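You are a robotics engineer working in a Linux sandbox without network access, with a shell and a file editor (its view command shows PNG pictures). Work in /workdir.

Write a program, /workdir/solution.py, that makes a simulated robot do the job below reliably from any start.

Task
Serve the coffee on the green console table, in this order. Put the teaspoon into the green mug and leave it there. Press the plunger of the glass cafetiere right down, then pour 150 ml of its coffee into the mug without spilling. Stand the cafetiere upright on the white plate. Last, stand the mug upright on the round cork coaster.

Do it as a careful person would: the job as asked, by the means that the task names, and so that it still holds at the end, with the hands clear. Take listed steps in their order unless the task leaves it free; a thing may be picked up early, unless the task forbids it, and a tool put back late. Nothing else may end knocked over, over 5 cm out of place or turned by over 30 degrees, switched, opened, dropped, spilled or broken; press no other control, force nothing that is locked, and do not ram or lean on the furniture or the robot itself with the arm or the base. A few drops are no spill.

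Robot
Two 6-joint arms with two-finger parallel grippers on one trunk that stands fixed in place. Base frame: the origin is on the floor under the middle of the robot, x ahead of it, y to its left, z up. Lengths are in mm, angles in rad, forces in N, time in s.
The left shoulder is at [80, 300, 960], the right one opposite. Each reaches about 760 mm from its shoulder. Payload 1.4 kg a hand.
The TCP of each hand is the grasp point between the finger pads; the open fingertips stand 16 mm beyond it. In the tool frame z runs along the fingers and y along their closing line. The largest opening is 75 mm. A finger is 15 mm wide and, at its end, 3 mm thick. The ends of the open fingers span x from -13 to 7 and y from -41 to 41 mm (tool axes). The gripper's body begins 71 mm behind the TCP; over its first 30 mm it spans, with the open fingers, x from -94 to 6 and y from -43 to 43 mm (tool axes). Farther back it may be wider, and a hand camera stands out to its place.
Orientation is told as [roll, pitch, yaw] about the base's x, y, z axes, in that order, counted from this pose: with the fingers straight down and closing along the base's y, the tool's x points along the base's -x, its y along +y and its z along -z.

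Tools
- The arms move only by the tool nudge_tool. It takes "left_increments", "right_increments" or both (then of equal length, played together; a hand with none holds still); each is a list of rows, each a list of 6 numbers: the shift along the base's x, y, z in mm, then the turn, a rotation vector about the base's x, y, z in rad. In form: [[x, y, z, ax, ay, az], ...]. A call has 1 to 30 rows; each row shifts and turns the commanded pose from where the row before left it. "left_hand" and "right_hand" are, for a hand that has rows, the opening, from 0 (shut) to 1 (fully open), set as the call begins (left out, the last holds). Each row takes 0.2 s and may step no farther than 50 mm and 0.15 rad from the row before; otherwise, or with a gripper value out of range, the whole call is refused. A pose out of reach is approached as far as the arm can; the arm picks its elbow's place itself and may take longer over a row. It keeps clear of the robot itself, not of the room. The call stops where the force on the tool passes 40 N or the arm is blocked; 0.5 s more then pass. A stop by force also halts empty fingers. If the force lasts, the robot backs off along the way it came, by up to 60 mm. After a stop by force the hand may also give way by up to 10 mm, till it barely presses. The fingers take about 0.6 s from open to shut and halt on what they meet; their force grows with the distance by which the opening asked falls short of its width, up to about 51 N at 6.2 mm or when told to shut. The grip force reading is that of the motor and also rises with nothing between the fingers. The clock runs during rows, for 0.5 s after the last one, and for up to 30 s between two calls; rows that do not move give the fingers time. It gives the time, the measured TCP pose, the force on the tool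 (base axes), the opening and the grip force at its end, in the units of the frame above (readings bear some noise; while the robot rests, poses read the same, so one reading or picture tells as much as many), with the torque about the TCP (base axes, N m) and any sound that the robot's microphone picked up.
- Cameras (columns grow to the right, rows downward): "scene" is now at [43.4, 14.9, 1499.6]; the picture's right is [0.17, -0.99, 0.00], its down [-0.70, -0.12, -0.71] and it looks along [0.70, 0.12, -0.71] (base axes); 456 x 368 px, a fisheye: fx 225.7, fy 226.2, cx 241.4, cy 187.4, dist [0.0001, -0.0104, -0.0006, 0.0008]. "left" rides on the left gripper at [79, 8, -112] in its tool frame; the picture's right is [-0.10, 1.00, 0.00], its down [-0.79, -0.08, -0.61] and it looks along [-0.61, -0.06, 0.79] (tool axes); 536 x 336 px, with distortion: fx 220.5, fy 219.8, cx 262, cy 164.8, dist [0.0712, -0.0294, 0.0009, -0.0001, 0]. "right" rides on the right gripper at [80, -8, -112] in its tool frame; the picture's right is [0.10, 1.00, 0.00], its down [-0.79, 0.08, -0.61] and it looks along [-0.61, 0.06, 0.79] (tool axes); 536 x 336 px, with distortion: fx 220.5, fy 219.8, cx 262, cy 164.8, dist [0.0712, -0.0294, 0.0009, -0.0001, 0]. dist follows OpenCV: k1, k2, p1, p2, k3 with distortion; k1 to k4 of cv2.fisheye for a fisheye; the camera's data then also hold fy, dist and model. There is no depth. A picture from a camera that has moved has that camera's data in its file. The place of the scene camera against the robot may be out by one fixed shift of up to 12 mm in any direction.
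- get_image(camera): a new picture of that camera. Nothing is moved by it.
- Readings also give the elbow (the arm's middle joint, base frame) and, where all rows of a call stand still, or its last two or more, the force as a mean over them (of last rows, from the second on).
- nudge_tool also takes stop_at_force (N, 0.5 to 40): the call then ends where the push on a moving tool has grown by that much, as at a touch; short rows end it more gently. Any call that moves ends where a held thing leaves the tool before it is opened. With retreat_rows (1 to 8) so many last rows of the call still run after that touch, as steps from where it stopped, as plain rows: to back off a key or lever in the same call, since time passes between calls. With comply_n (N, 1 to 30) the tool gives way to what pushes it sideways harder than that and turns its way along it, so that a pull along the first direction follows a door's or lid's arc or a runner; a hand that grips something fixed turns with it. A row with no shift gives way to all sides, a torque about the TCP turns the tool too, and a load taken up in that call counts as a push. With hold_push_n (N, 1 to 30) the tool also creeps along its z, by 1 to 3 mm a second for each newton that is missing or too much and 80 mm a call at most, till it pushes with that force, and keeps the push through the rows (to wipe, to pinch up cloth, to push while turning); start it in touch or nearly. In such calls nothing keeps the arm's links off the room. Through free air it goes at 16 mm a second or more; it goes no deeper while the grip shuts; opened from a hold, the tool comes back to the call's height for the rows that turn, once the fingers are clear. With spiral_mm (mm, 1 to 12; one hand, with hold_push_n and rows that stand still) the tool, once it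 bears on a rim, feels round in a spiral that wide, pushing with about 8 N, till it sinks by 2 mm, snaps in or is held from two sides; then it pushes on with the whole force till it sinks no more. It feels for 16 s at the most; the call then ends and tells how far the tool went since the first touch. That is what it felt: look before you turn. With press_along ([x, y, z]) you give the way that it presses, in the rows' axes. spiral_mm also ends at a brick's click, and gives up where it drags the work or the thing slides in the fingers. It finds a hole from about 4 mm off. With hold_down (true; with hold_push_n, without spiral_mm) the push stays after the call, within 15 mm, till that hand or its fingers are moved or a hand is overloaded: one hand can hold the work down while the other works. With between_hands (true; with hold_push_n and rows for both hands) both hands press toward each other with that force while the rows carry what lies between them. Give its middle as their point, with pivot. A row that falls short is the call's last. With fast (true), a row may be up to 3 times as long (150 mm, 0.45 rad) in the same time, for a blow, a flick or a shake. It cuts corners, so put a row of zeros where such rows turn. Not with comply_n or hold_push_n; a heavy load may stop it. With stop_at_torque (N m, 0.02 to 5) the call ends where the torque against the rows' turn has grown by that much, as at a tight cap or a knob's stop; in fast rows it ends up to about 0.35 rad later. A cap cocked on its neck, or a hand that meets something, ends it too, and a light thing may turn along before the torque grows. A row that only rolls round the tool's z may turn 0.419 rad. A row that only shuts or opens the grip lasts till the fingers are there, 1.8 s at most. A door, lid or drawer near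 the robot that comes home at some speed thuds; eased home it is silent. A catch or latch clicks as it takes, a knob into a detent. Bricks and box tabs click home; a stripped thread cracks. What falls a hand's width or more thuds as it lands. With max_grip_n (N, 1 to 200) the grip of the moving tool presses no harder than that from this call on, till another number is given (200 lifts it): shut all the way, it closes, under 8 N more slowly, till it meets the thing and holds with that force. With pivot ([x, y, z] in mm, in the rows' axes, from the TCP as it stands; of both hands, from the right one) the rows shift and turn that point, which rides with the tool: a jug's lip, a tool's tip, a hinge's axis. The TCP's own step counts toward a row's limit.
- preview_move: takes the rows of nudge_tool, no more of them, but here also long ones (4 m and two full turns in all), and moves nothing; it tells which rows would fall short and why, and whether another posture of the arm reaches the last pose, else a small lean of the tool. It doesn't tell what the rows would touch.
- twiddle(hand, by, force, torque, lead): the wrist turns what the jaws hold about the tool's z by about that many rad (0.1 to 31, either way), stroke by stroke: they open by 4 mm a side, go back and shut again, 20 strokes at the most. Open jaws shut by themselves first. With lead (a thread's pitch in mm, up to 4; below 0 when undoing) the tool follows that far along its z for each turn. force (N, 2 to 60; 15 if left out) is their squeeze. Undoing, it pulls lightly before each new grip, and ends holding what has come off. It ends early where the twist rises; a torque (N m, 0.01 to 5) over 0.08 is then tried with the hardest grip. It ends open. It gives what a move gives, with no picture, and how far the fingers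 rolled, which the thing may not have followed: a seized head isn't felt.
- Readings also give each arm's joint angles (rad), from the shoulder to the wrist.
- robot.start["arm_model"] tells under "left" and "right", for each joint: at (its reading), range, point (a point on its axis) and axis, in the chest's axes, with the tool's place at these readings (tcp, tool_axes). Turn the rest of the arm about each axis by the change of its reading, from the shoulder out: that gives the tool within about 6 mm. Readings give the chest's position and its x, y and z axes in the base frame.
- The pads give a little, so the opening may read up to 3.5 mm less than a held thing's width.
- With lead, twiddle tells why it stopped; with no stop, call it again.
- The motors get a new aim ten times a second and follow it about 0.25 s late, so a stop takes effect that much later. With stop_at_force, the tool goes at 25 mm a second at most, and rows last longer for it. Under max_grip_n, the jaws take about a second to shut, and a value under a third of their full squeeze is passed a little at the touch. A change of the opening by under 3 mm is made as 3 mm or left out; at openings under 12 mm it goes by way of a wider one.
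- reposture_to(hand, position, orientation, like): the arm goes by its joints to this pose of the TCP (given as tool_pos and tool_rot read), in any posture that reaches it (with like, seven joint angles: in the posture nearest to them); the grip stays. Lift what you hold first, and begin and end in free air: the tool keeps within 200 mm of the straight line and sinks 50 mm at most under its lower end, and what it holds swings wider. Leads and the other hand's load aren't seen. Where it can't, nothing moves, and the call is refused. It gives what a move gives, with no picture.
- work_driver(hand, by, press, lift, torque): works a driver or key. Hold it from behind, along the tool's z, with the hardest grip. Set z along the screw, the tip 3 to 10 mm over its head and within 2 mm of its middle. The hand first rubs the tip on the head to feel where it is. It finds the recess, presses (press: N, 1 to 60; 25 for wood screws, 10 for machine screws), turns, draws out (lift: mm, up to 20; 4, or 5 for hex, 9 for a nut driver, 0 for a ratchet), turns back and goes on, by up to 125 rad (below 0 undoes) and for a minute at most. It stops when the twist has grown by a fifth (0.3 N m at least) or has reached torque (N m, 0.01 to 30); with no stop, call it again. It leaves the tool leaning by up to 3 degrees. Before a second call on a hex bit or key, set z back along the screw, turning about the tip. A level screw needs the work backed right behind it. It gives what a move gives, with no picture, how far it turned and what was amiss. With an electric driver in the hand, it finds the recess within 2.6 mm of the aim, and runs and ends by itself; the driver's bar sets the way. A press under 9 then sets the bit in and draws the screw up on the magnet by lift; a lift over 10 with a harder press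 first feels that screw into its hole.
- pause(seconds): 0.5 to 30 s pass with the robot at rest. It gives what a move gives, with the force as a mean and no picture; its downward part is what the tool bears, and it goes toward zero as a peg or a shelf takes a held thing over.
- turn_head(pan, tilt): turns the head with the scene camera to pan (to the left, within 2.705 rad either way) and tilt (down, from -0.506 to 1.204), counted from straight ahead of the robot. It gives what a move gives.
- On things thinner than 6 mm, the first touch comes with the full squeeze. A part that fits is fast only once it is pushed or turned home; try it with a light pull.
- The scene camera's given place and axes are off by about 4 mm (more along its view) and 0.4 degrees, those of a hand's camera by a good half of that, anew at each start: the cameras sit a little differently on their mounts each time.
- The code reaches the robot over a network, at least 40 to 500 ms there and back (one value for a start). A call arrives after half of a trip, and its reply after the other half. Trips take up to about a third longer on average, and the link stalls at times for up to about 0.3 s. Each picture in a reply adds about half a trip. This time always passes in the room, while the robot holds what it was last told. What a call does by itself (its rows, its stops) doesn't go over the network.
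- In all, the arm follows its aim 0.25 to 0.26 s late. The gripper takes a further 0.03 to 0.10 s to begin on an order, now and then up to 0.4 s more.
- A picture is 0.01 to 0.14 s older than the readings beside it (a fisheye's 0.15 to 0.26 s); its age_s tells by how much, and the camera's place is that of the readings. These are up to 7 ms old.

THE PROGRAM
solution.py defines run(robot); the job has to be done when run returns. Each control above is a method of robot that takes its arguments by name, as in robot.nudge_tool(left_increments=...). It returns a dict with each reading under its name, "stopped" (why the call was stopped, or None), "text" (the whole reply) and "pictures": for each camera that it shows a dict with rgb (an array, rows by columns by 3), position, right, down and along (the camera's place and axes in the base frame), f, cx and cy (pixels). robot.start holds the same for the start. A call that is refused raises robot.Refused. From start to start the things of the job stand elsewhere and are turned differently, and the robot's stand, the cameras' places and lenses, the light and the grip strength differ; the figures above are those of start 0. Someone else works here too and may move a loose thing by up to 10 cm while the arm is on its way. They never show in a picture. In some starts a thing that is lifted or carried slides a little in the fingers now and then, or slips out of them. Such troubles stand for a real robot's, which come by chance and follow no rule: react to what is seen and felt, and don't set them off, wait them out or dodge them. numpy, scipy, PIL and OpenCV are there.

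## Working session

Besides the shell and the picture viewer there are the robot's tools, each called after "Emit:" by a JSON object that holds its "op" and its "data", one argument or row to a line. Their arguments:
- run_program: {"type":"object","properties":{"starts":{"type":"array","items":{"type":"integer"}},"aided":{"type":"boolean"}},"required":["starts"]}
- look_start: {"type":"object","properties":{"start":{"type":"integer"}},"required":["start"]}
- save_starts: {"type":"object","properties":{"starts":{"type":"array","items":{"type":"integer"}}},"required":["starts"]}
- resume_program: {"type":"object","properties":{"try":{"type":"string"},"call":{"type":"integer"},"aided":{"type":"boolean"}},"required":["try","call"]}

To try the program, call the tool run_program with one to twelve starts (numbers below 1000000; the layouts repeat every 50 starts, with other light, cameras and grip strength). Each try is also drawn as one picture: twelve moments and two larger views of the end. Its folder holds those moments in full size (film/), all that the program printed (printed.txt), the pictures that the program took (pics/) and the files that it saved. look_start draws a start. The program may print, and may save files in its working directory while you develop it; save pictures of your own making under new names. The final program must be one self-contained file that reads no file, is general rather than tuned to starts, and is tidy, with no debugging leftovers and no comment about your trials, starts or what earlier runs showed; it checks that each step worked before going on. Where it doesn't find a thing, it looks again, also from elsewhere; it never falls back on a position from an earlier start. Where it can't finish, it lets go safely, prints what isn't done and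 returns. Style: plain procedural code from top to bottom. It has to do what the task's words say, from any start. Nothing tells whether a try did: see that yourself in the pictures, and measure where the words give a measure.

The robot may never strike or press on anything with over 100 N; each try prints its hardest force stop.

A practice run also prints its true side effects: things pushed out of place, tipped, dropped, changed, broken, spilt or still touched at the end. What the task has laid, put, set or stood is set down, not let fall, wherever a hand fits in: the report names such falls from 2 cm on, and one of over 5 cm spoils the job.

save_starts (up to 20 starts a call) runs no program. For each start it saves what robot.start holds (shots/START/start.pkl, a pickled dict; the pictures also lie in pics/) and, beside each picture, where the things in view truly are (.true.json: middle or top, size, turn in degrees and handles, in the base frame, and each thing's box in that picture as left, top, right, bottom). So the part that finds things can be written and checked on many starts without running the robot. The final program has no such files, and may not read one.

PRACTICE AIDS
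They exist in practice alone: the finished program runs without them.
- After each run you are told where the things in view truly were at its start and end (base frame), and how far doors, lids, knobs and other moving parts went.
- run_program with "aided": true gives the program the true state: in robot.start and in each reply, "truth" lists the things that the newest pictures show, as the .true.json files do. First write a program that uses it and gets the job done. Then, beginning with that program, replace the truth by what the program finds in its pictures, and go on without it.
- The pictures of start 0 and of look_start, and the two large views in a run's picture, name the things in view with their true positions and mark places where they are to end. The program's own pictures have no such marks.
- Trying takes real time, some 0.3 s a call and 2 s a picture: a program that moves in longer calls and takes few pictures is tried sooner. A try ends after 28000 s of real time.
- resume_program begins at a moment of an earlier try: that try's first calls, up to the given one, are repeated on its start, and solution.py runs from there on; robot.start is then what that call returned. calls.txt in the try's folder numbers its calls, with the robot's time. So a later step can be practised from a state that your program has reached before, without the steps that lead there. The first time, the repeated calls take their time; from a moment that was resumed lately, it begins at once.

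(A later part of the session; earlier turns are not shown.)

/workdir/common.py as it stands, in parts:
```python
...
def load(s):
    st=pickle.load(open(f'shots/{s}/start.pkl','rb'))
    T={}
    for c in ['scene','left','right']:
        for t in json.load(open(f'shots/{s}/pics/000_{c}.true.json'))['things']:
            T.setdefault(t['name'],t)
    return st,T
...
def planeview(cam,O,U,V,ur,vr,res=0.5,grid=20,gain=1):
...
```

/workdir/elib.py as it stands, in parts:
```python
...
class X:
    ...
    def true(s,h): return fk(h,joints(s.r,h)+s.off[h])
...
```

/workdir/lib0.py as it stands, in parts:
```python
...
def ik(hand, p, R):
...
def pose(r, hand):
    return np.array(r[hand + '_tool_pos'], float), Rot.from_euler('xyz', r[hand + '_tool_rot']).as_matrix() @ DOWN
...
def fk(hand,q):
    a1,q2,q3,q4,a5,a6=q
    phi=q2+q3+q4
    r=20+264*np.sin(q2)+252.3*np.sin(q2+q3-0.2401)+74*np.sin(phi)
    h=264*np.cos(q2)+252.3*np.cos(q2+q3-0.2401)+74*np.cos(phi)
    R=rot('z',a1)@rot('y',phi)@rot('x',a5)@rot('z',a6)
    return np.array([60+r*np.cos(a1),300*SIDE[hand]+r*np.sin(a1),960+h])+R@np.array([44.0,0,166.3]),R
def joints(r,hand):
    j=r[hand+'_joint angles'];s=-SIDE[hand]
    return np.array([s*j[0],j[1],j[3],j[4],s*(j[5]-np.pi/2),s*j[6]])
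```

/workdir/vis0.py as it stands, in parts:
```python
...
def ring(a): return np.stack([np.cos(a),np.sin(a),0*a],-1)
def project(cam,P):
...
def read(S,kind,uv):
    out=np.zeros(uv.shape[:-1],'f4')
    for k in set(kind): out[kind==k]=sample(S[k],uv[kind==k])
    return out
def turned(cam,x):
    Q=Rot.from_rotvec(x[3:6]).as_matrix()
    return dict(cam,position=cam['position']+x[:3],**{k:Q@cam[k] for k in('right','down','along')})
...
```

View /workdir/v/a.png

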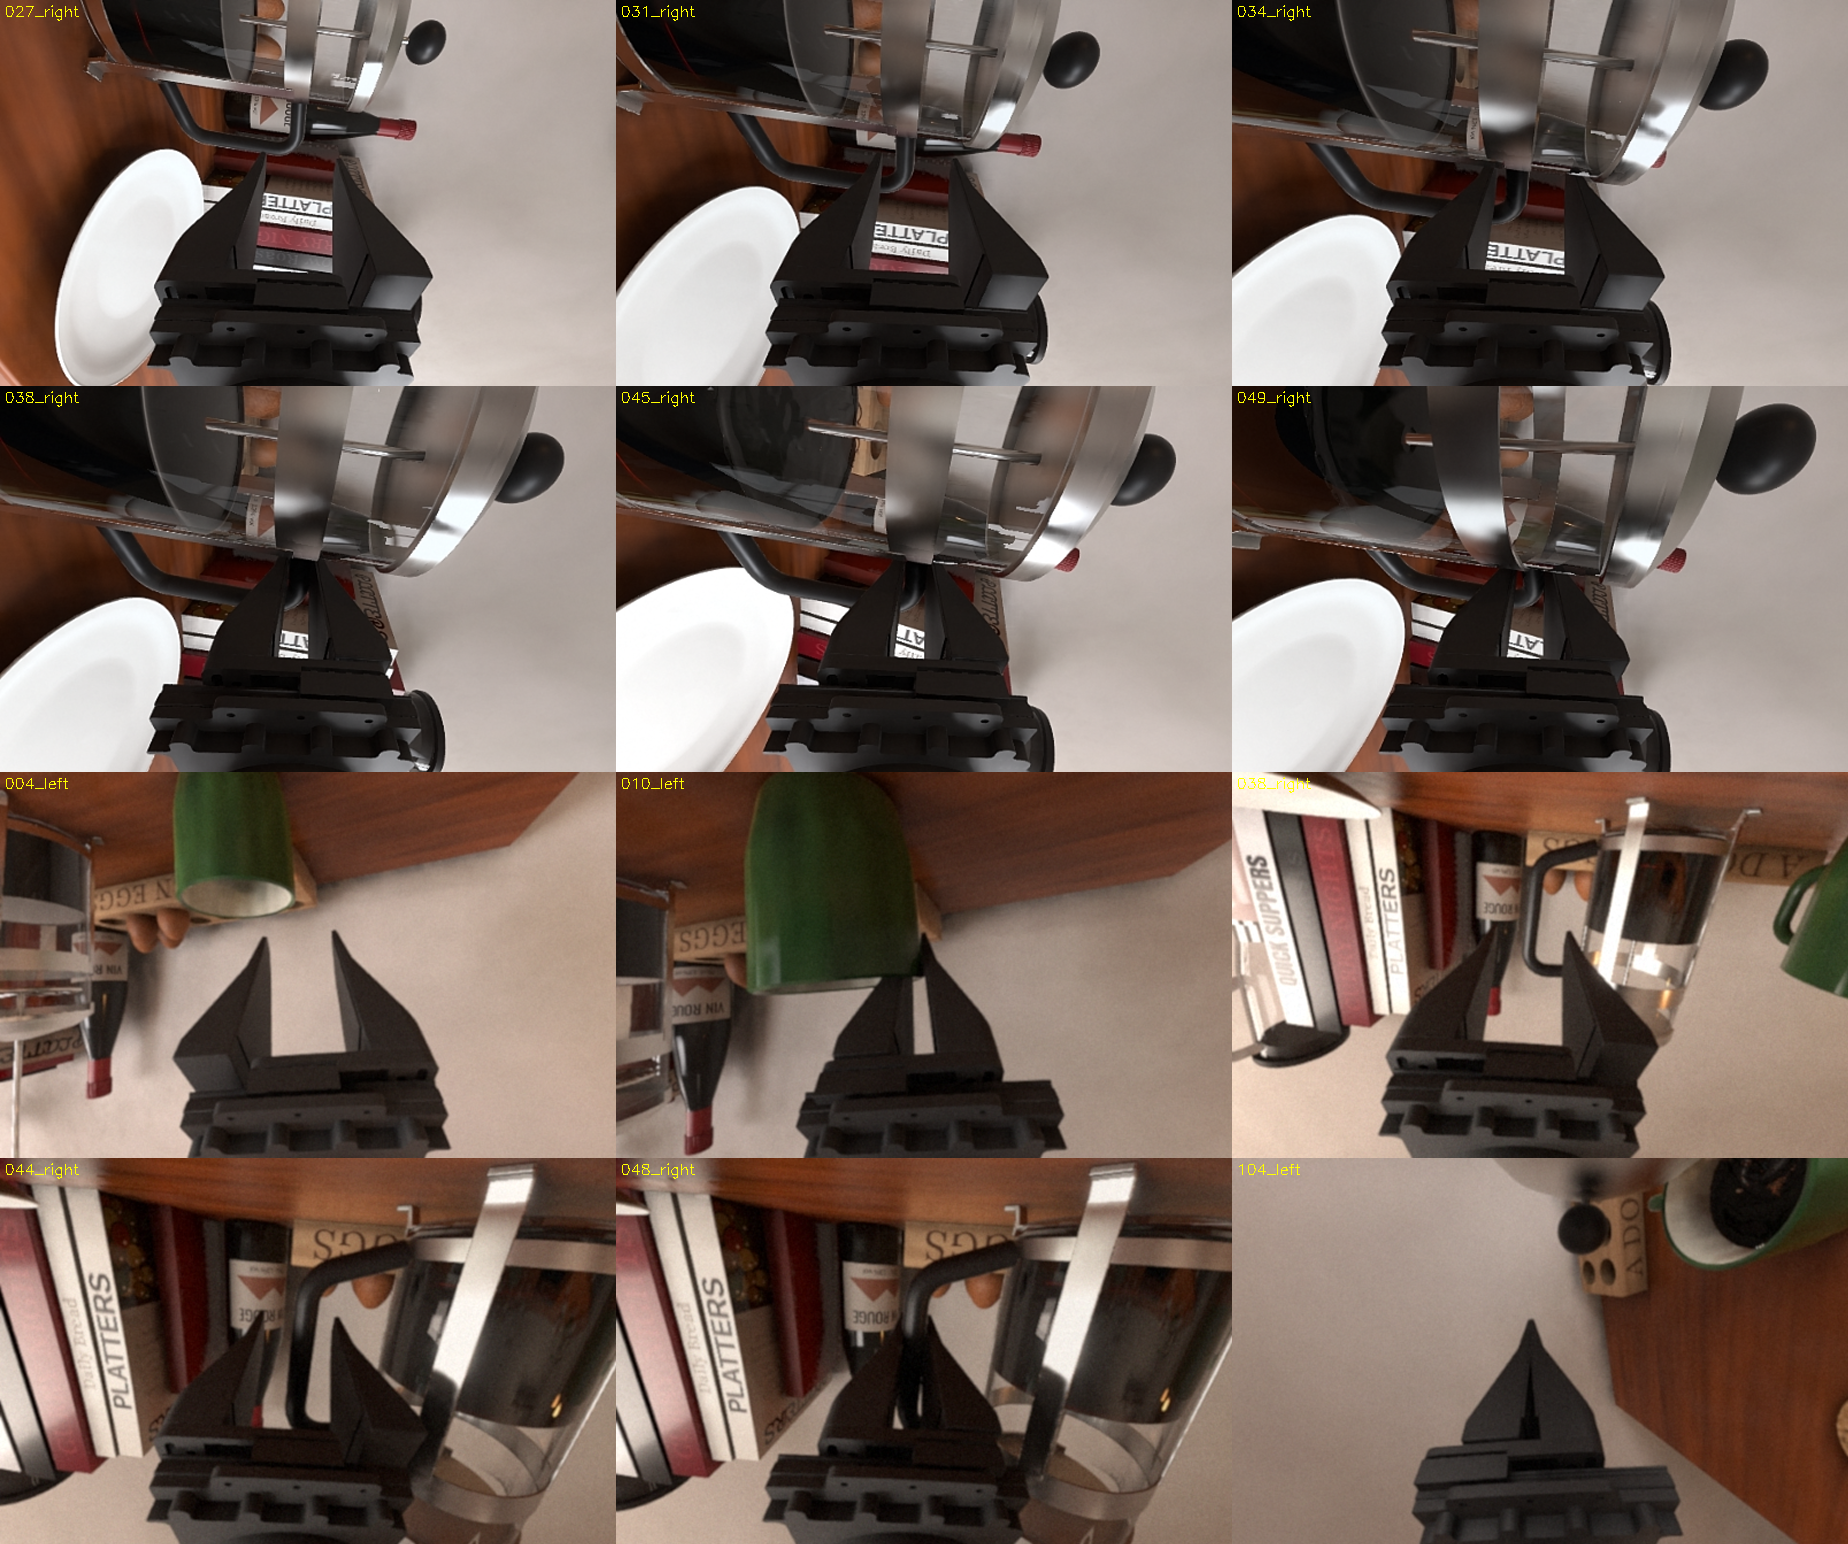

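```bash
cd /workdir; cat > t.py <<'E'
import pickle,numpy as np
exec(open('lib0.py').read())
for s in (0,11,22):
    L,T=pickle.load(open(f'runs/008_start{s}/log.pkl','rb'))
    for hand in('left','right'):
        A=[];prev=None
        for cam,pic,r,cmd in L:
            if cam!=hand: continue
            q=joints(r,hand);c=cmd[hand] if isinstance(cmd,dict) else cmd
            qc=ik(hand,*c)[0]
            if prev is not None: A.append(np.r_[np.degrees(qc-q),np.degrees(q-prev)])
            prev=q
        A=np.array(A)
        if s==0: print(A[:8].round(2))
        out=[]
        for j in range(6):
            m=abs(A[:,6+j])>3
            X=np.c_[np.ones(m.sum()),np.sign(A[m,6+j])];b=np.linalg.lstsq(X,A[m,j],rcond=None)[0]
            out.append('b%.2f f%.2f r%.2f'%(*b,np.std(A[m,j]-X@b)))
        print(s,hand,' | '.join(out))
E
python t.py; cat runs/019_start0/log.txt | cut -c1-150 | head -50
```

```text
[[  0.21   0.29  -2.23   2.48   0.2    0.01  30.88 -18.79  27.27   3.67  23.49 -16.67]
 [ -0.41   0.81  -2.22   2.02  -0.72  -0.67 -46.47  -0.23   9.74 -22.   -48.41 -45.09]
 [  0.31  -0.46  -1.5    1.64   0.48  -0.16  46.98  -9.28  24.35 -32.09  44.12 -40.11]
 [  0.28   0.81  -2.81   2.54   0.52   0.48  20.91  23.49 -41.08  51.51  18.16  52.6 ]
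 [ -0.24  -0.27  -1.72   1.49  -0.23   0.35 -32.89 -19.88  21.49 -24.12 -39.3   87.38]
 [  0.21  -0.13  -1.77   1.73   0.05  -0.27  21.08  -6.82  11.63  -6.07  23.15 -65.55]
 [ -0.67   0.44  -2.43   1.58  -0.83   0.3  -64.97  -4.01   1.6   -6.53 -39.65  58.96]
 [ -0.26   0.69  -2.64   2.73   0.11  -0.69   3.09  11.4   -7.33  12.15   6.53  -4.98]]
0 left b-0.09 f0.30 r0.18 | b0.39 f0.49 r0.25 | b-2.43 f0.62 r0.32 | b2.18 f0.45 r0.24 | b-0.07 f0.43 r0.23 | b0.02 f0.39 r0.30
[[  -0.34    0.43   -1.6     1.48   -0.31   -0.54  -67.55    1.49   -1.09   14.09  -50.08  -33.46]
 [   0.24   -0.22   -0.86    0.62    0.72    0.14   67.67  -12.61   13.24  -27.27   39.71    8.71]
 [  -0.44    1.21   -2.71    2.15    0.1     0.18  -11.29   21.72  -34.84   26.99   10.77   98.26]
 [  -0.06    0.26   -0.94    1.36   -0.     -0.42  -18.11    0.11    5.5     2.69  -14.09 -104.79]
 [   0.03   -0.06   -0.87    0.31    0.01   -0.17  -23.32  -21.31   22.92  -13.46  -22.8    -1.78]
 [   0.17    1.13   -2.74    1.68    0.66    0.57   57.24   36.9   -39.3     1.38   40.85   51.8 ]
 [  -0.18    0.26   -0.97    0.27    0.52   -0.28   -3.61  -48.3    46.29  -26.07   13.06   -2.29]
 [  -0.46    0.69   -2.19    0.98   -0.24    0.4    -2.92   23.78  -13.81   -1.95    1.49   66.46]]
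0 right b-0.20 f0.16 r0.20 | b0.52 f0.41 r0.28 | b-1.74 f0.63 r0.31 | b1.17 f0.56 r0.28 | b-0.04 f0.39 r0.28 | b-0.20 f0.31 r0.24
11 left b-0.08 f0.27 r0.14 | b0.27 f0.50 r0.17 | b-1.51 f0.58 r0.32 | b1.28 f0.45 r0.30 | b-0.08 f0.48 r0.26 | b0.02 f0.27 r0.20
11 right b-0.14 f0.15 r0.20 | b0.52 f0.28 r0.23 | b-2.01 f0.50 r0.28 | b1.49 f0.50 r0.22 | b-0.02 f0.32 r0.25 | b-0.11 f0.31 r0.17
22 left b-0.02 f0.29 r0.19 | b0.13 f0.40 r0.16 | b-1.34 f0.46 r0.23 | b1.23 f0.42 r0.25 | b0.03 f0.54 r0.28 | b-0.07 f0.38 r0.30
22 right b-0.08 f0.19 r0.17 | b0.60 f0.43 r0.26 | b-2.77 f0.64 r0.41 | b2.12 f0.62 r0.24 | b0.06 f0.35 r0.24 | b0.02 f0.41 r0.24
l 1.2 [300. 295. 998.] err [ 1.3 -0.4 -4. ] [-0.1  0.2 -0.1]  lag 4.0 Fz 0.0 gap 75.0 0.1 
l 3.4 [ 563.  231. 1065.] err [-5.1  3.4 -1.3] [0.1 1.  0.7]  lag 6.0 Fz -6.3 gap 37.9 0.0 
l 4.2 [ 569.  228. 1068.] err [1.5 0.1 1.4] [-0.  -0.2 -0.1]  lag 5.0 Fz -2.8 gap 37.9 0.2 
l 6.5 [ 613.  217. 1012.] err [ 4.1 -0.8  7.7] [-0.2 -1.3 -0.5]  lag 7.0 Fz 2.8 gap 37.9 0.0 
l 7.3 [ 611.  217. 1003.] err [ 1.3 -0.9 -0.6] [-0.1 -0.4 -0.1]  lag 6.0 Fz 3.5 gap 37.9 0.0 
l 8.3 [ 611.  213. 1003.] err [ 1.4 -4.7 -1.3] [-0.1 -0.5 -0.6]  lag 6.0 Fz 2.6 gap 7.0 50.9 
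l 9.1 [ 610.  213. 1003.] err [ 1.2 -4.7 -1.4] [-0.  -0.4 -0.6]  lag 6.0 Fz 1.8 gap 7.0 50.6 
l 11.4 [ 611.  215. 1023.] err [ 1.9 -3.1 -5.5] [-0.3 -0.1 -0.3]  lag 25.0 Fz -6.5 gap 5.0 51.1 
{'name': 'green mug', 'centre': [612.0, 177.0, 963.0], 'size': [127.0, 86.0, 100.0], 'yaw': -7.0, 'tilt': 7, 'foot_top_z': [905.0, 1021.0], 'handles':
l 13.8 [ 545.  142. 1022.] err [ 5.5 -0.7 -7. ] [ 0.5 -0.2 -0.1]  lag 25.0 Fz -0.3 gap 5.0 50.9 
{'name': 'green mug', 'centre': [549.0, 105.0, 963.0], 'size': [127.0, 86.0, 100.0], 'yaw': -7.0, 'tilt': 7, 'foot_top_z': [905.0, 1021.0], 'handles':
l 16.0 [ 544.  144. 1018.] err [ 4.6  1.4 14.3] [ 0.2 -2.4  0.3]  lag 21.0 Fz 5.2 gap 5.0 51.4 
l 17.0 [ 542.  144. 1009.] err [3.2 1.4 4.5] [ 0.4 -1.5  0.1]  lag 11.0 Fz 2.1 gap 37.9 0.0 
l 18.8 [ 495.  153. 1060.] err [  4.3  -0.9 -13.6] [ 0.7  0.6 -0.4]  lag 8.0 Fz -2.7 gap 37.9 0.1 
{'name': 'green mug', 'centre': [545.0, 105.0, 962.0], 'size': [127.0, 86.0, 100.0], 'yaw': -7.0, 'tilt': 0, 'foot_top_z': [912.0, 1012.0], 'handles':
l 20.5 [ 357.  248. 1147.] err [ 6.6 -2.  -2.9] [-0.  -0.3  0.1]  lag 4.0 Fz 3.6 gap 37.9 0.0 
r 21.7 [ 284. -375.  992.] err [-0.7  0.8 -3.8] [ 0.1  0.5 -0.1]  lag 4.0 Fz -3.1 gap 75.0 0.1 
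r 24.1 [ 349. -201. 1226.] err [-1.  -0.6 -4.2] [-0.3  0.6  0.2]  lag 4.0 Fz 3.1 gap 52.9 0.1 
r 26.1 [ 531.  -56. 1249.] err [-0.5 -0.3  1.6] [ 0.  -0.3  0.2]  lag 2.0 Fz 5.9 gap 52.9 0.1 
r 26.9 [ 531.  -56. 1248.] err [-0.3 -0.1  0.8] [-0.1 -0.2 -0.1]  lag 2.0 Fz -1.4 gap 52.9 0.1 
r 27.9 [ 583.  -29. 1240.] err [-0.7 -1.3  1. ] [-0.  -0.4 -0.1]  lag 4.0 Fz -7.6 gap 52.9 0.1 
r 28.7 [ 585.  -29. 1241.] err [ 0.7 -0.5  2.1] [-0.1 -0.2 -0.1]  lag 4.0 Fz -5.1 gap 52.9 0.0 
r 29.7 [ 586.  -29. 1239.] err [ 2.  -0.9 -0.1] [ 0.2  0.1 -0.6]  lag 4.0 Fz 2.4 gap 24.1 50.9 
r 30.5 [ 586.  -29. 1239.] err [ 2.  -0.9 -0.1] [ 0.2  0.1 -0.6]  lag 4.0 Fz 1.9 gap 24.1 50.8 
r 35.1 [ 587.  -27. 1120.] err [ 3.1  1.1 -0.7] [ 0.1  0.6 -0.5]  lag 51.0 Fz 2.5 gap 24.0 50.5 
     caf [582. -28. 912.] yaw -86.0 pl 118.0 tilt 0 tcp in caf [ -1.   3. 208.] 
     caf [582. -28. 912.] yaw -86.0 pl 118.0 tilt 0 tcp in caf [ -1.   3. 208.] 
r 39.9 [ 587.  -27. 1123.] err [3.4 0.9 1.6] [ 0.3  0.2 -0.7]  lag 4.0 Fz 0.4 gap 24.0 51.0 
     caf [582. -28. 912.] yaw -86.0 pl 118.0 tilt 0 tcp in caf [ -1.   3. 211.] 
r 41.5 [ 583.  -26. 1122.] err [-1.   2.4  0.7] [0.3 0.5 0.7]  lag 4.0 Fz 1.7 gap 24.1 51.3 
r 42.5 [ 584.  -27. 1122.] err [-0.4  1.3  0.7] [0.3 0.5 0.6]  lag 4.0 Fz -0.3 gap 45.1 0.1 
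r 43.9 [ 469.  -53. 1140.] err [ 5.   5.  -0.7] [-0.4  0.3  0.1]  lag 5.0 Fz 2.3 gap 45.1 0.1 
r 45.4 [ 489. -107. 1007.] err [1.9 2.4 3.3] [-0.6  0.2  0.1]  lag 4.0 Fz 3.6 gap 41.1 0.1 
r 46.2 [ 487. -110. 1000.] err [ 0.5 -0.3 -3.9] [-0.1  0.4 -0.1]  lag 1.0 Fz 2.4 gap 41.1 0.1 
r 47.7 [ 538. -118.  979.] err [-3.6 -0.9 -4.7] [ 0.5  0.5 -0.3]  lag 3.0 Fz 0.6 gap 41.1 0.0 
r 48.5 [ 543. -118.  986.] err [ 1.5 -0.8  2.3] [ 0.2 -0.3 -0.1]  lag 2.0 Fz -0.2 gap 41.1 0.1 
r 50.1 [ 577. -121.  988.] err [1.6 0.6 3.8] [ 0.6 -0.9 -0.2]  lag 3.0 Fz -0.8 gap 41.1 0.1 
r 51.1 [ 576. -121.  986.] err [0.7 0.6 1.9] [ 0.  -0.3  0.2]  lag 5.0 Fz -0.8 gap 41.1 0.1 
     caf [578. -26. 912.] yaw -98.0 pl 117.9 tilt 0 tcp in caf [95. 11. 74.] 
r 52.3 [ 576. -120.  985.] err [0.4 2.2 1.2] [ 0.8 -0.2  0.3]  lag 5.0 Fz 0.3 gap 11.8 50.7 
r 53.1 [ 576. -120.  985.] err [0.4 2.2 1.2] [ 0.8 -0.2  0.3]  lag 5.0 Fz -0.2 gap 11.8 51.0 
     caf [579. -26. 912.] yaw -99.0 pl 117.9 tilt 0 tcp in caf [93. 11. 73.] 
r 55.4 [ 578. -120.  995.] err [ 2.5  2.2 -8.8] [0.7 0.4 0.2]  lag 103.0 Fz -13.6 gap 11.8 50.7 
     caf [580. -28. 914.] yaw -98.0 pl 117.9 tilt 2 tcp in caf [94. 11. 78.] [ 0.5 -2.1  0.1]
r 57.6 [ 507. -150.  996.] err [ 2.8  0.3 -9.8] [-0.5  1.8 -0.1]  lag 97.0 Fz -9.1 gap 11.8 51.2 
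     caf [507. -64. 914.] yaw -97.0 pl 117.9 tilt 3 tcp in caf [89. 11. 76.] [ 1.2 -2.7 -0.9]
r 60.0 [ 513.  -78. 1036.] err [-0.4 -1.3 -6.3] [-0.1  1.1  0.7]  lag 78.0 Fz -11.9 gap 11.8 51.5 
     caf [510. -21. 930.] yaw -96.0 pl 117.9 tilt 23 tcp in caf [93. 10. 77.] [ 1.6 -2.3 -0.8]
r 62.0 [ 513.  -83. 1073.] err [ 0.7 -1.7 -5.9] [-0.6  1.4  0.5]  lag 64.0 Fz -12.0 gap 11.8 50.8 
     caf [507. -64. 952.] yaw -96.0 pl 117.9 tilt 43 tcp in caf [95.  9. 75.] [ 1.8 -2.3 -0.7]
```

```bash
cd /workdir; cat > t.py <<'E'
import pickle,numpy as np
exec(open('lib0.py').read())
L,T=pickle.load(open(f'runs/008_start0/log.pkl','rb'))
for cam,pic,r,cmd in L[1:6]:
    c=cmd[cam] if isinstance(cmd,dict) else cmd
    p,R=pose(r,cam);print(p-c[0],np.degrees(Rot.from_matrix(R@c[1].T).as_rotvec()),fk(cam,joints(r,cam))[0]-p,np.degrees(ik(cam,p,R)[0]-joints(r,cam)))
L=pickle.load(open('runs/019_start0/log.pkl','rb'));prev={}
for h,qc,q,F,T,l,t in L[:36]:
    print(h[0],np.degrees(qc-q).round(1),np.degrees(q-prev.get(h,q)).round(0),l[0]);prev[h]=q
E
python t.py
```

```text
[ 0.5   -0.335 -6.887] [-0.477 -0.175  0.23 ] [-0.201 -0.197 -0.495] [ 0.012 -0.042 -0.015 -0.044 -0.05   0.098]
[ 4.093 -0.738 -7.547] [ 0.221 -0.506 -0.092] [ 0.509 -0.095  0.145] [-0.049 -0.073  0.079  0.035 -0.109 -0.055]
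[ 0.545  0.833 -6.219] [-0.394  0.053 -0.423] [ 0.085 -0.273  0.088] [ 0.016 -0.093  0.119 -0.066 -0.008 -0.011]
[ 1.563 -0.528 -9.779] [0.47  0.251 0.049] [-0.16  -0.232  0.338] [ 0.005  0.003  0.07  -0.082 -0.082 -0.03 ]
[ 1.069 -0.431 -8.451] [ 0.371 -0.074  0.131] [0.169 0.205 0.314] [-0.008  0.113 -0.057  0.143  0.077  0.131]
l [ 0.  -0.4 -0.6  0.8 -0.1 -0. ] [0. 0. 0. 0. 0. 0.] 0
l [-0.2  0.5 -0.4 -1.1  0.3  0.4] [ -6.  36. -46. -18.   4.   5.] 0
l [-0.3  0.2  0.2 -1.2  0.2  0.2] [-0.  1. -1. -1.  0.  1.] 0
l [-0.3  0.4  0.8 -0.9 -0.1 -0.1] [ -1.   8.   1. -10.  -0.  -0.] 0
l [-0.3  0.4  0.3 -0.1 -0.3 -0.1] [-0. -0.  2. -1. -0. -0.] 0
l [ 0.1  0.3  0.3  0.1 -0.3 -0.2] [-0.  0.  0. -0.  0.  0.] 0
l [ 0.1  0.3  0.3  0.  -0.3 -0.2] [0. 0. 0. 0. 0. 0.] 0
l [-0.1 -1.1 -1.2 -2.   0.3 -0.5] [ 0.  1. -7.  6.  0. -0.] 3.3
l [-0.3 -1.9 -0.2 -2.4  0.6 -1. ] [-11. -13.  19.  -6.  -9.  -8.] 3.3
l [-0.3  1.3  1.5 -0.2  0.8 -0.6] [ 0. -2.  5. -5. -1.  0.] 0
l [-0.3  0.8  0.5  0.3  0.6 -0.6] [ 0.  0.  1. -1.  0.  0.] 0
l [-0.3 -0.7 -0.6  0.8 -0.1 -0.6] [-1. -8. -2. 13.  0. -1.] 0
l [ 0.2 -0.3  0.1  0.8  0.3  0.3] [ 16. -37.  18.   8.  18.  14.] 0
r [-0.2 -0.2 -0.7  0.4 -0.1 -0.3] [0. 0. 0. 0. 0. 0.] 0
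r [ 0.1  0.2 -0.5 -0.3  0.2  0.3] [ 30. -15. -19. -20. -11.  12.] 0
r [ 0.1  0.2 -0.1  0.2  0.3  0.2] [ 16.  37. -23. -28.  14.   6.] 0
r [-0.   0.3 -0.2  0.3  0.1  0.3] [ 0.  0. -0.  0.  1.  0.] 0
r [ 0.1  0.8 -1.   0.9  0.2  0.4] [  0.  15. -18.   3.   0.   0.] 0
r [0.2 0.3 0.1 0.3 0.1 0.6] [ 0.  1. -2.  1.  0.  0.] 0
r [ 0.2  0.3 -0.5  0.7 -0.3  0. ] [ 0.  0.  1. -0.  0.  1.] 0
r [ 0.2  0.3 -0.5  0.7 -0.3  0. ] [0. 0. 0. 0. 0. 0.] 0
r [ 0.   1.5  1.8  5.1 -0.3 -0.1] [  0.  -6.  37. -30.   0.   0.] -4
r [ 0.  -0.   0.4  0.2 -0.5 -0.1] [ 0. -0.  0. -0.  0.  0.] 0
r [ 0.1  0.7 -0.5 -0.   0.9 -0.1] [ 5.  1. -1.  1. 17.  3.] 0
r [ 0.2  0.7 -0.5 -0.   0.9 -0. ] [-0.  0.  0.  0.  0. -0.] 0
r [ 0.1 -0.9  0.8  0.3  0.2  0.5] [ 12. -19.  18.   4.  27.   5.] 0
r [-0.1  0.3  0.5 -0.5 -0.1  0.7] [-8.  6. 15. -7. -2.  9.] 0
r [-0.  -0.2  0.5 -0.5 -0.1  0.5] [-0.  0.  2. -1. -0.  1.] 0
r [-0.2  0.5 -0.5 -0.5 -0.2 -0.2] [-5.  9. -6. -5. -5. -2.] 0
r [ 0.   0.5 -0.2 -0.5 -0.2 -0.3] [-0.  0. -1.  0. -0. -1.] 0
r [-0.2  0.6 -0.4  0.3 -0.4 -0.4] [-3.  6. -7.  0. -3. -1.] 0
r [-0.2  0.7 -0.4  0.6 -0.2 -0.2] [ 0.  0.  0.  1. -0. -0.] 0
r [-0.2  0.7 -0.4  0.5  0.2 -1. ] [ 0.  0.  0.  0. -0.  1.] 0
r [-0.2  0.7 -0.4  0.5  0.2 -1. ] [0. 0. 0. 0. 0. 0.] 0
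r [ -0.1  -4.1  -3.4 -10.4   0.3   3.1] [-0. -0. -3.  4.  0.  0.] 8.7
r [  0.1  -4.2  -2.2 -12.7  -0.1   3.5] [  1. -16.  20.  -3.  -1.  -1.] 8.7
```

```bash
cd /workdir; cat err1.py err2.py; ls v; python - <<'E'
import json
print(json.dumps(json.load(open('/workdir/shots/0/pics/000_scene.true.json'))['things'])[:3000])
E
```

```text
import pickle,sys
from lib0 import *
from vis0 import *
def hv(a): return ring(np.radians(a))
def world(T,eye,tab=True):
    out=[]
    def add(f,p,yaw):
        R=rot('z',np.radians(yaw));p=np.array([p[0],p[1],912.]);out.extend(place(f((eye-p)@R),p,R))
    m=T['green mug'];add(mug,m['centre']-20.5*hv(m['yaw']),m['yaw'])
    add(cafetiere,T['cafetiere plunger']['centre'],T['cafetiere']['yaw'])
    add(plate,T['side plate']['centre'],0);add(coaster,T['coaster']['centre'],0)
    return out
from common import load
if __name__=='__main__':
  for s in [0,11,22]:
    log,_=pickle.load(open(f'runs/008_start{s}/log.pkl','rb'));T=load(s)[1];ims=[];res=[]
    for h,cam,r,c in log:
        mask=hand_mask(cam,*pose(r,h),r[h+'_finger_gap']) if h!='scene' else None
        S=shades(cam,mask)
        x,C,(uv,n,d,w)=fit_camera(cam,S,lambda e:world(T,e))
        res.append((h,x,C,r,cam))
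        im=cv2.resize(cam['rgb'][:336,:,::-1],(804,504)) if h!='scene' else np.zeros((504,804,3),'u1')
        if h!='scene':
            cv2.drawContours(im,[(k*1.5).astype('i4') for k in cv2.findContours(mask.astype('u1'),0,1)[0]],-1,(255,128,0),1)
            for a,b in zip(uv,w): cv2.circle(im,tuple(np.clip((a+.5)*1.5-.5,-9,999).round().astype(int)),1,(0,255,255) if b>.3 else (255,0,255),-1)
        ims.append(im)
        if s==22: print(h,x[:3].round(1),np.degrees(x[3:]).round(1),np.sqrt(np.diag(C))[:3].round(1),(w>.3).sum())
    pickle.dump(res,open(f'v/err{s}.pkl','wb'))
  cv2.imwrite('v/a.png',np.vstack([np.hstack([ims[i] for i in row]) for row in([9,18],[24,39],[36,42])]))
import pickle
from lib0 import *
sig=np.array([10,10,10,.06,.06,.06])
def jac(h,q,off):
    p,R=fk(h,q);J=[]
    for e in np.eye(6):
        p2,R2=fk(h,q+e*1e-5);J.append(np.r_[(p2+R2@off-p-R@off),Rot.from_matrix(R2@R.T).as_rotvec()]/1e-5)
    return np.array(J).T
def grav(h,q):
    # rough gravity torque: masses at elbow-forearm, wrist, gripper
    def U(q):
        p,R=fk(h,q);z1=264*np.cos(q[1]);z2=z1+252*np.cos(q[1]+q[2]-.24)
        return (1.4*z1/2+1.0*(z1+z2)/2+.5*(z2+37*np.cos(sum(q[1:4])))+.4*((p+R@[-44,0,-166])[2]-960)+.75*((p+R@[-40,0,-100])[2]-960))*9.81e-3
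    return -np.array([(U(q+e*1e-5)-U(q))/1e-5 for e in np.eye(6)])
for s in[0,11,22]:
  res=pickle.load(open(f'v/err{s}.pkl','rb'));log,_=pickle.load(open(f'runs/008_start{s}/log.pkl','rb'))
  for h in SIDE:
    D=[];prev=None
    for (hh,x,C,r,cam),l in zip(res,log):
        if hh!=h: continue
        q=joints(r,h);p,R=pose(r,h);off=R.T@(cam['position']-p)
        d=np.zeros(6) if prev is None else np.sign(q-prev)*(abs(q-prev)>.03);prev=q
        I=np.linalg.inv(C);I0=np.diag(sig**-2);Im=I-I0+np.diag((sig*10)**-2);xm=np.linalg.solve(Im,I@x)
        Cm=np.linalg.inv(Im)+np.diag([1.5**2]*3+[np.radians(.2)**2]*3)
        D.append((jac(h,q,off),xm,np.linalg.inv(np.linalg.cholesky(Cm)),grav(h,q),d,R,off))
    for name in['none','off','off+mount','off+mount+grav','off+mount+dir','all']:
        A=[];b=[]
        for J,x,L,g,d,R,off in D:
            c=[J*np.radians(2)*(name!='none')]
            if 'mount' in name or name=='all': c+=[np.vstack([R*2,0*R]),np.vstack([0*R,R*np.radians(.25)])]
            if 'grav' in name or name=='all': c+=[(J*g*np.radians(.5))[:,1:5]]
            if 'dir' in name or name=='all': c+=[J*d*np.radians(.5)]
            A.append(L@np.hstack(c));b.append(L@x)
        A=np.array(A);b=np.array(b);w=np.ones(len(D))
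        for it in range(8):
            AA=(A*w[:,None,None]).reshape(-1,A.shape[2]);y=np.linalg.solve(AA.T@AA+np.eye(A.shape[2]),AA.T@(b*w[:,None]).ravel())
            e=((b-A@y)**2).sum(1);w=1/np.sqrt(1+e/15)
        rr=np.array([np.linalg.solve(d[2],v) for d,v in zip(D,b-A@y)])
        print(s,h[0],'%-15s'%name,'chi2 med %.1f'%np.median(e),'off',(y[:6]*2).round(1),(y[12:]*.5).round(2) if len(y)>12 else '')
a.png
err0.pkl
err11.pkl
err22.pkl
m0.png
m12.png
m24.png
m36.png
m48.png
[{"name": "teaspoon", "centre": [416.0, 47.0, 919.0], "size": [140.0, 29.0, 14.0], "yaw": 84.0, "tilt": 0, "foot_top_z": [912.0, 926.0], "handles": [[414.0, 28.0, 919.0]], "box": [231, 226, 275, 242]}, {"name": "green mug", "centre": [620.0, 174.0, 962.0], "size": [127.0, 86.0, 100.0], "yaw": -12.0, "tilt": 0, "foot_top_z": [912.0, 1012.0], "handles": [[674.0, 163.0, 972.0]], "box": [209, 159, 235, 195]}, {"name": "cafetiere plunger", "centre": [584.0, -28.0, 1115.0], "handles": [[584.0, -28.0, 1239.0]], "moves": "slides", "axis": [0.0, 0.0, -1.0], "now": 0.2, "shut_open": [0.0, 118.0], "box": [270, 108, 299, 173]}, {"name": "cafetiere", "centre": [586.0, -56.0, 996.0], "size": [149.0, 92.0, 167.0], "yaw": -86.0, "tilt": 0, "foot_top_z": [912.0, 1079.0], "handles": [[591.0, -122.0, 1000.0]], "box": [266, 163, 314, 208]}, {"name": "side plate", "centre": [484.0, -310.0, 922.0], "size": [200.0, 197.0, 20.0], "yaw": -84.0, "tilt": 0, "foot_top_z": [912.0, 932.0], "box": [331, 202, 386, 255]}, {"name": "coaster", "centre": [450.0, 291.0, 915.0], "size": [100.0, 100.0, 6.0], "yaw": -129.0, "tilt": 0, "foot_top_z": [912.0, 918.0], "box": [168, 204, 196, 225]}, {"name": "right console drawer", "centre": [547.0, -457.0, 808.0], "handles": [[415.0, -457.0, 851.0]], "moves": "slides", "axis": [-1.0, 0.0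, 0.0], "now": 0.0, "shut_open": [0.0, 270.0], "box": [345, 245, 421, 278]}, {"name": "left console drawer", "centre": [547.0, 176.0, 808.0], "handles": [[415.0, 197.0, 851.0]], "moves": "slides", "axis": [-1.0, 0.0, 0.0], "now": 0.0, "shut_open": [0.0, 270.0], "box": [174, 235, 258, 257]}, {"name": "middle console drawer", "centre": [547.0, -140.0, 808.0], "handles": [[415.0, -140.0, 851.0]], "moves": "slides", "axis": [-1.0, 0.0, 0.0], "now": 0.0, "shut_open": [0.0, 270.0], "box": [261, 242, 351, 271]}, {"name": "blender dial", "centre": [641.0, -568.0, 986.0], "handles": [[641.0, -568.0, 986.0]], "moves": "turns", "axis": [1.0, 0.0, 0.0], "pivot": [654.0, -568.0, 986.0], "now": 0.0, "shut_open": [0.0, 90.0], "box": [407, 185, 416, 195]}, {"name": "colander", "centre": [590.0, 195.0, 604.0], "size": [345.0, 265.0, 159.0], "yaw": -145.0, "tilt": 0, "foot_top_z": [525.0, 684.0]}, {"name": "mixing bowl", "centre": [590.0, 195.0, 578.0], "size": [260.0, 253.0, 116.0], "yaw": -180.0, "tilt": 0, "foot_top_z": [520.0, 636.0], "box": [206, 255, 231, 261]}]
```

```bash
cd /workdir; cat > t.py <<'E'
import pickle
from lib0 import *
from vis0 import turned,ring
from common import *
def hv(a): return ring(np.radians(a))
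Z=np.array([0,0,1.]);top=[];side=[];ms=[]
for s in(0,11,22):
    T=load(s)[1];res=pickle.load(open(f'v/err{s}.pkl','rb'))
    for h,x,C,r,cam in res:
        if h=='scene': continue
        c=turned(cam,x);sp=T['teaspoon'];O=np.array([*sp['centre'][:2],912.]);U=hv(sp['yaw']);V=np.cross(Z,U)
        uv=project(c,[O+70*U,O-70*U]);v=c['position']-O;d=np.linalg.norm(v)
        if (uv[:,0]>5).all() and(uv[:,0]<530).all() and(uv[:,1]>2).all() and(uv[:,1]<140).all() and np.sqrt(np.diag(C))[:3].max()<4:
            top.append((d/(v[2]/d),planeview(c,O+7*Z,U,V,(-90,90),(-30,30),.25,10)))
            side.append((d/(abs(v@V)/d)**4,planeview(c,O,U,Z,(-90,90),(-20,40),.25,10)))
        m=T['green mug'];U=hv(m['yaw']);V=np.cross(Z,U);O=np.array([*m['centre'][:2],912.])-20.5*U
        uv=project(c,[O+80*U+60*Z,O-43*U+100*Z,O]);v=c['position']-O-50*Z;d=np.linalg.norm(v)
        if (uv[:,0]>5).all() and(uv[:,0]<530).all() and(uv[:,1]>2).all() and((uv[:,1]<150)|(abs(uv[:,0]-262)>170)).all() and np.sqrt(np.diag(C))[:3].max()<4:
            ms.append((d/(abs(v@V)/d)**4,planeview(c,O,U,Z,(-60,100),(-20,130),.3333,10)))
top.sort(key=lambda a:a[0]);side.sort(key=lambda a:a[0]);ms.sort(key=lambda a:a[0])
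a=np.hstack([np.vstack([t[1] for t in top[:3]]),np.vstack([t[1] for t in side[:3]])]);b=np.hstack([m[1][:,:480] for m in ms[:3]])
cv2.imwrite('v/a.png',np.vstack([a,b]))
E
python t.py
```

```text
(no output)
```

View /workdir/v/a.png

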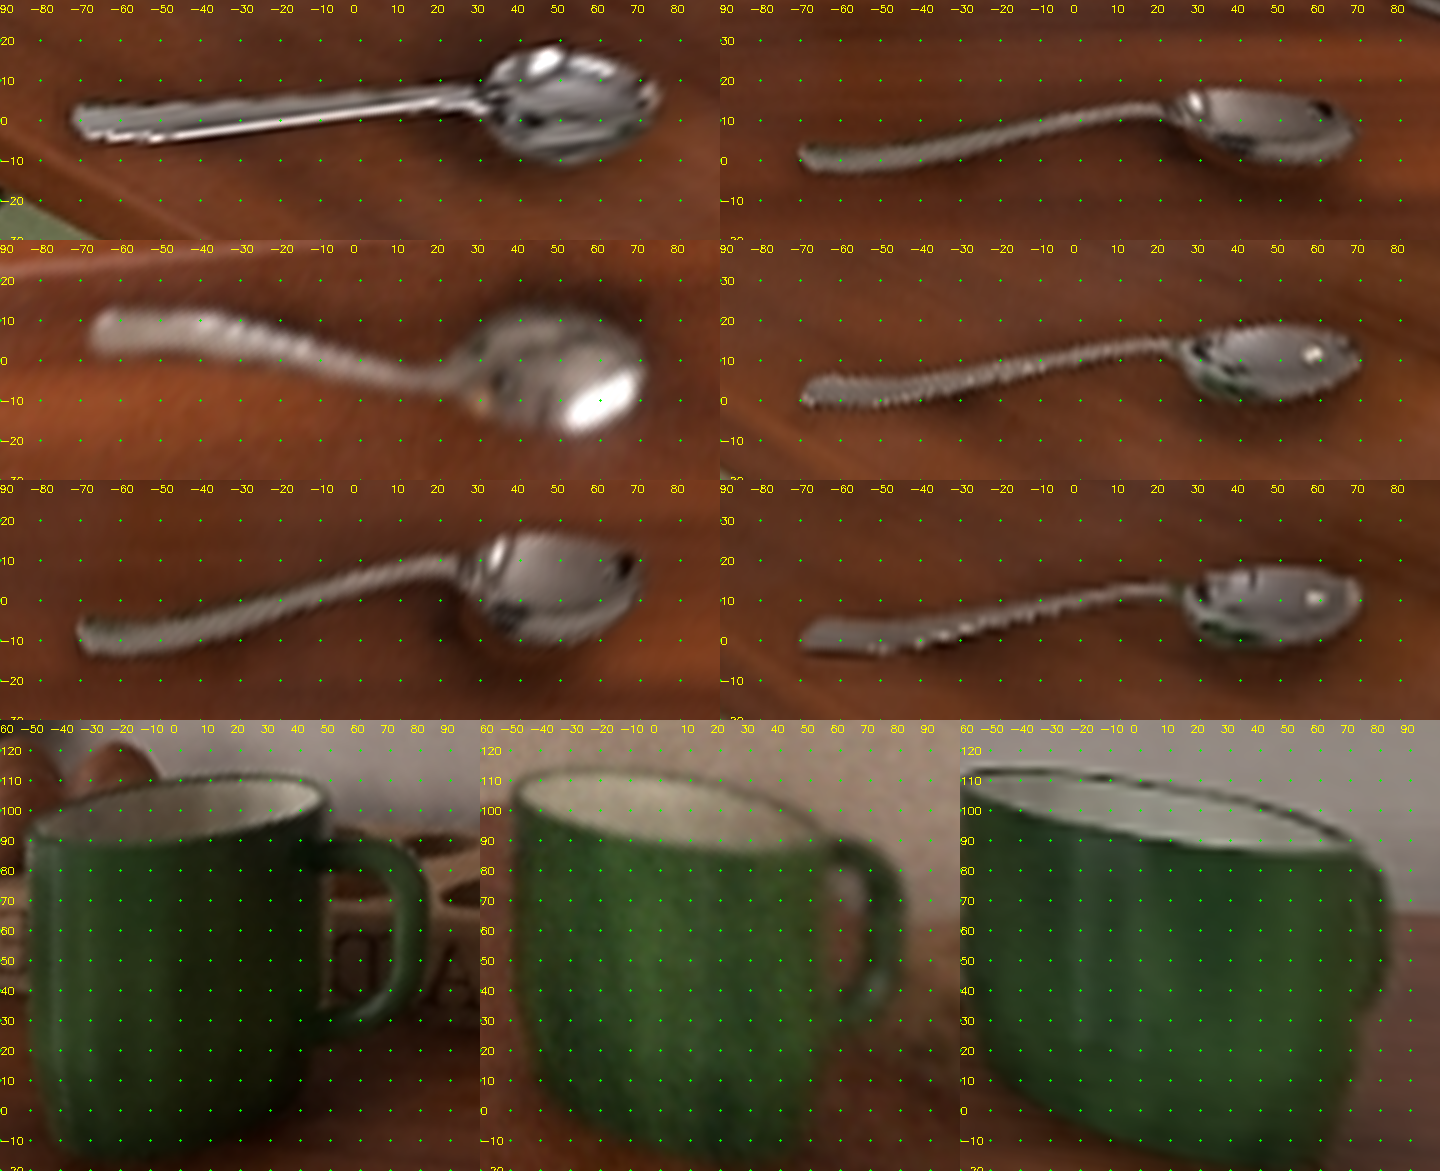

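```bash
cd /workdir; cat > t.py <<'E'
import pickle
from lib0 import *
from vis0 import turned,ring
from common import *
def hv(a): return ring(np.radians(a))
Z=np.array([0,0,1.]);ms=[]
for s in(0,11,22):
    T=load(s)[1];res=pickle.load(open(f'v/err{s}.pkl','rb'))
    for h,x,C,r,cam in res:
        if h=='scene': continue
        c=turned(cam,x)
        m=T['cafetiere'];U=hv(m['yaw']);V=np.cross(Z,U);O=np.array([*T['cafetiere plunger']['centre'][:2],912.])
        uv=project(c,[O+100*U+60*Z,O-43*U+170*Z,O,O+170*Z+50*U]);v=c['position']-O-90*Z;d=np.linalg.norm(v)
        if (uv[:,0]>5).all() and(uv[:,0]<530).all() and(uv[:,1]>2).all() and((uv[:,1]<170)|(abs(uv[:,0]-262)>170)).all() and np.sqrt(np.diag(C))[:3].max()<5:
            ms.append((d/(abs(v@V)/d)**2,planeview(c,O,U,Z,(-80,120),(-30,220),.4,20,1.3),(v@U,v@V,v[2]+90),s))
ms.sort(key=lambda a:a[0]);print([(np.round(m[2]),m[3]) for m in ms[:6]])
cv2.imwrite('v/a.png',np.vstack([np.hstack([m[1] for m in ms[i:i+3]]) for i in(0,3)]))
E
python t.py
```

```text
[(array([  59., -322.,  241.]), 0), (array([  77., -483.,  179.]), 11), (array([  27., -378.,  278.]), 0), (array([  32., -465.,  271.]), 11), (array([-220., -394.,  180.]), 0), (array([ -67., -336.,  323.]), 0)]
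```

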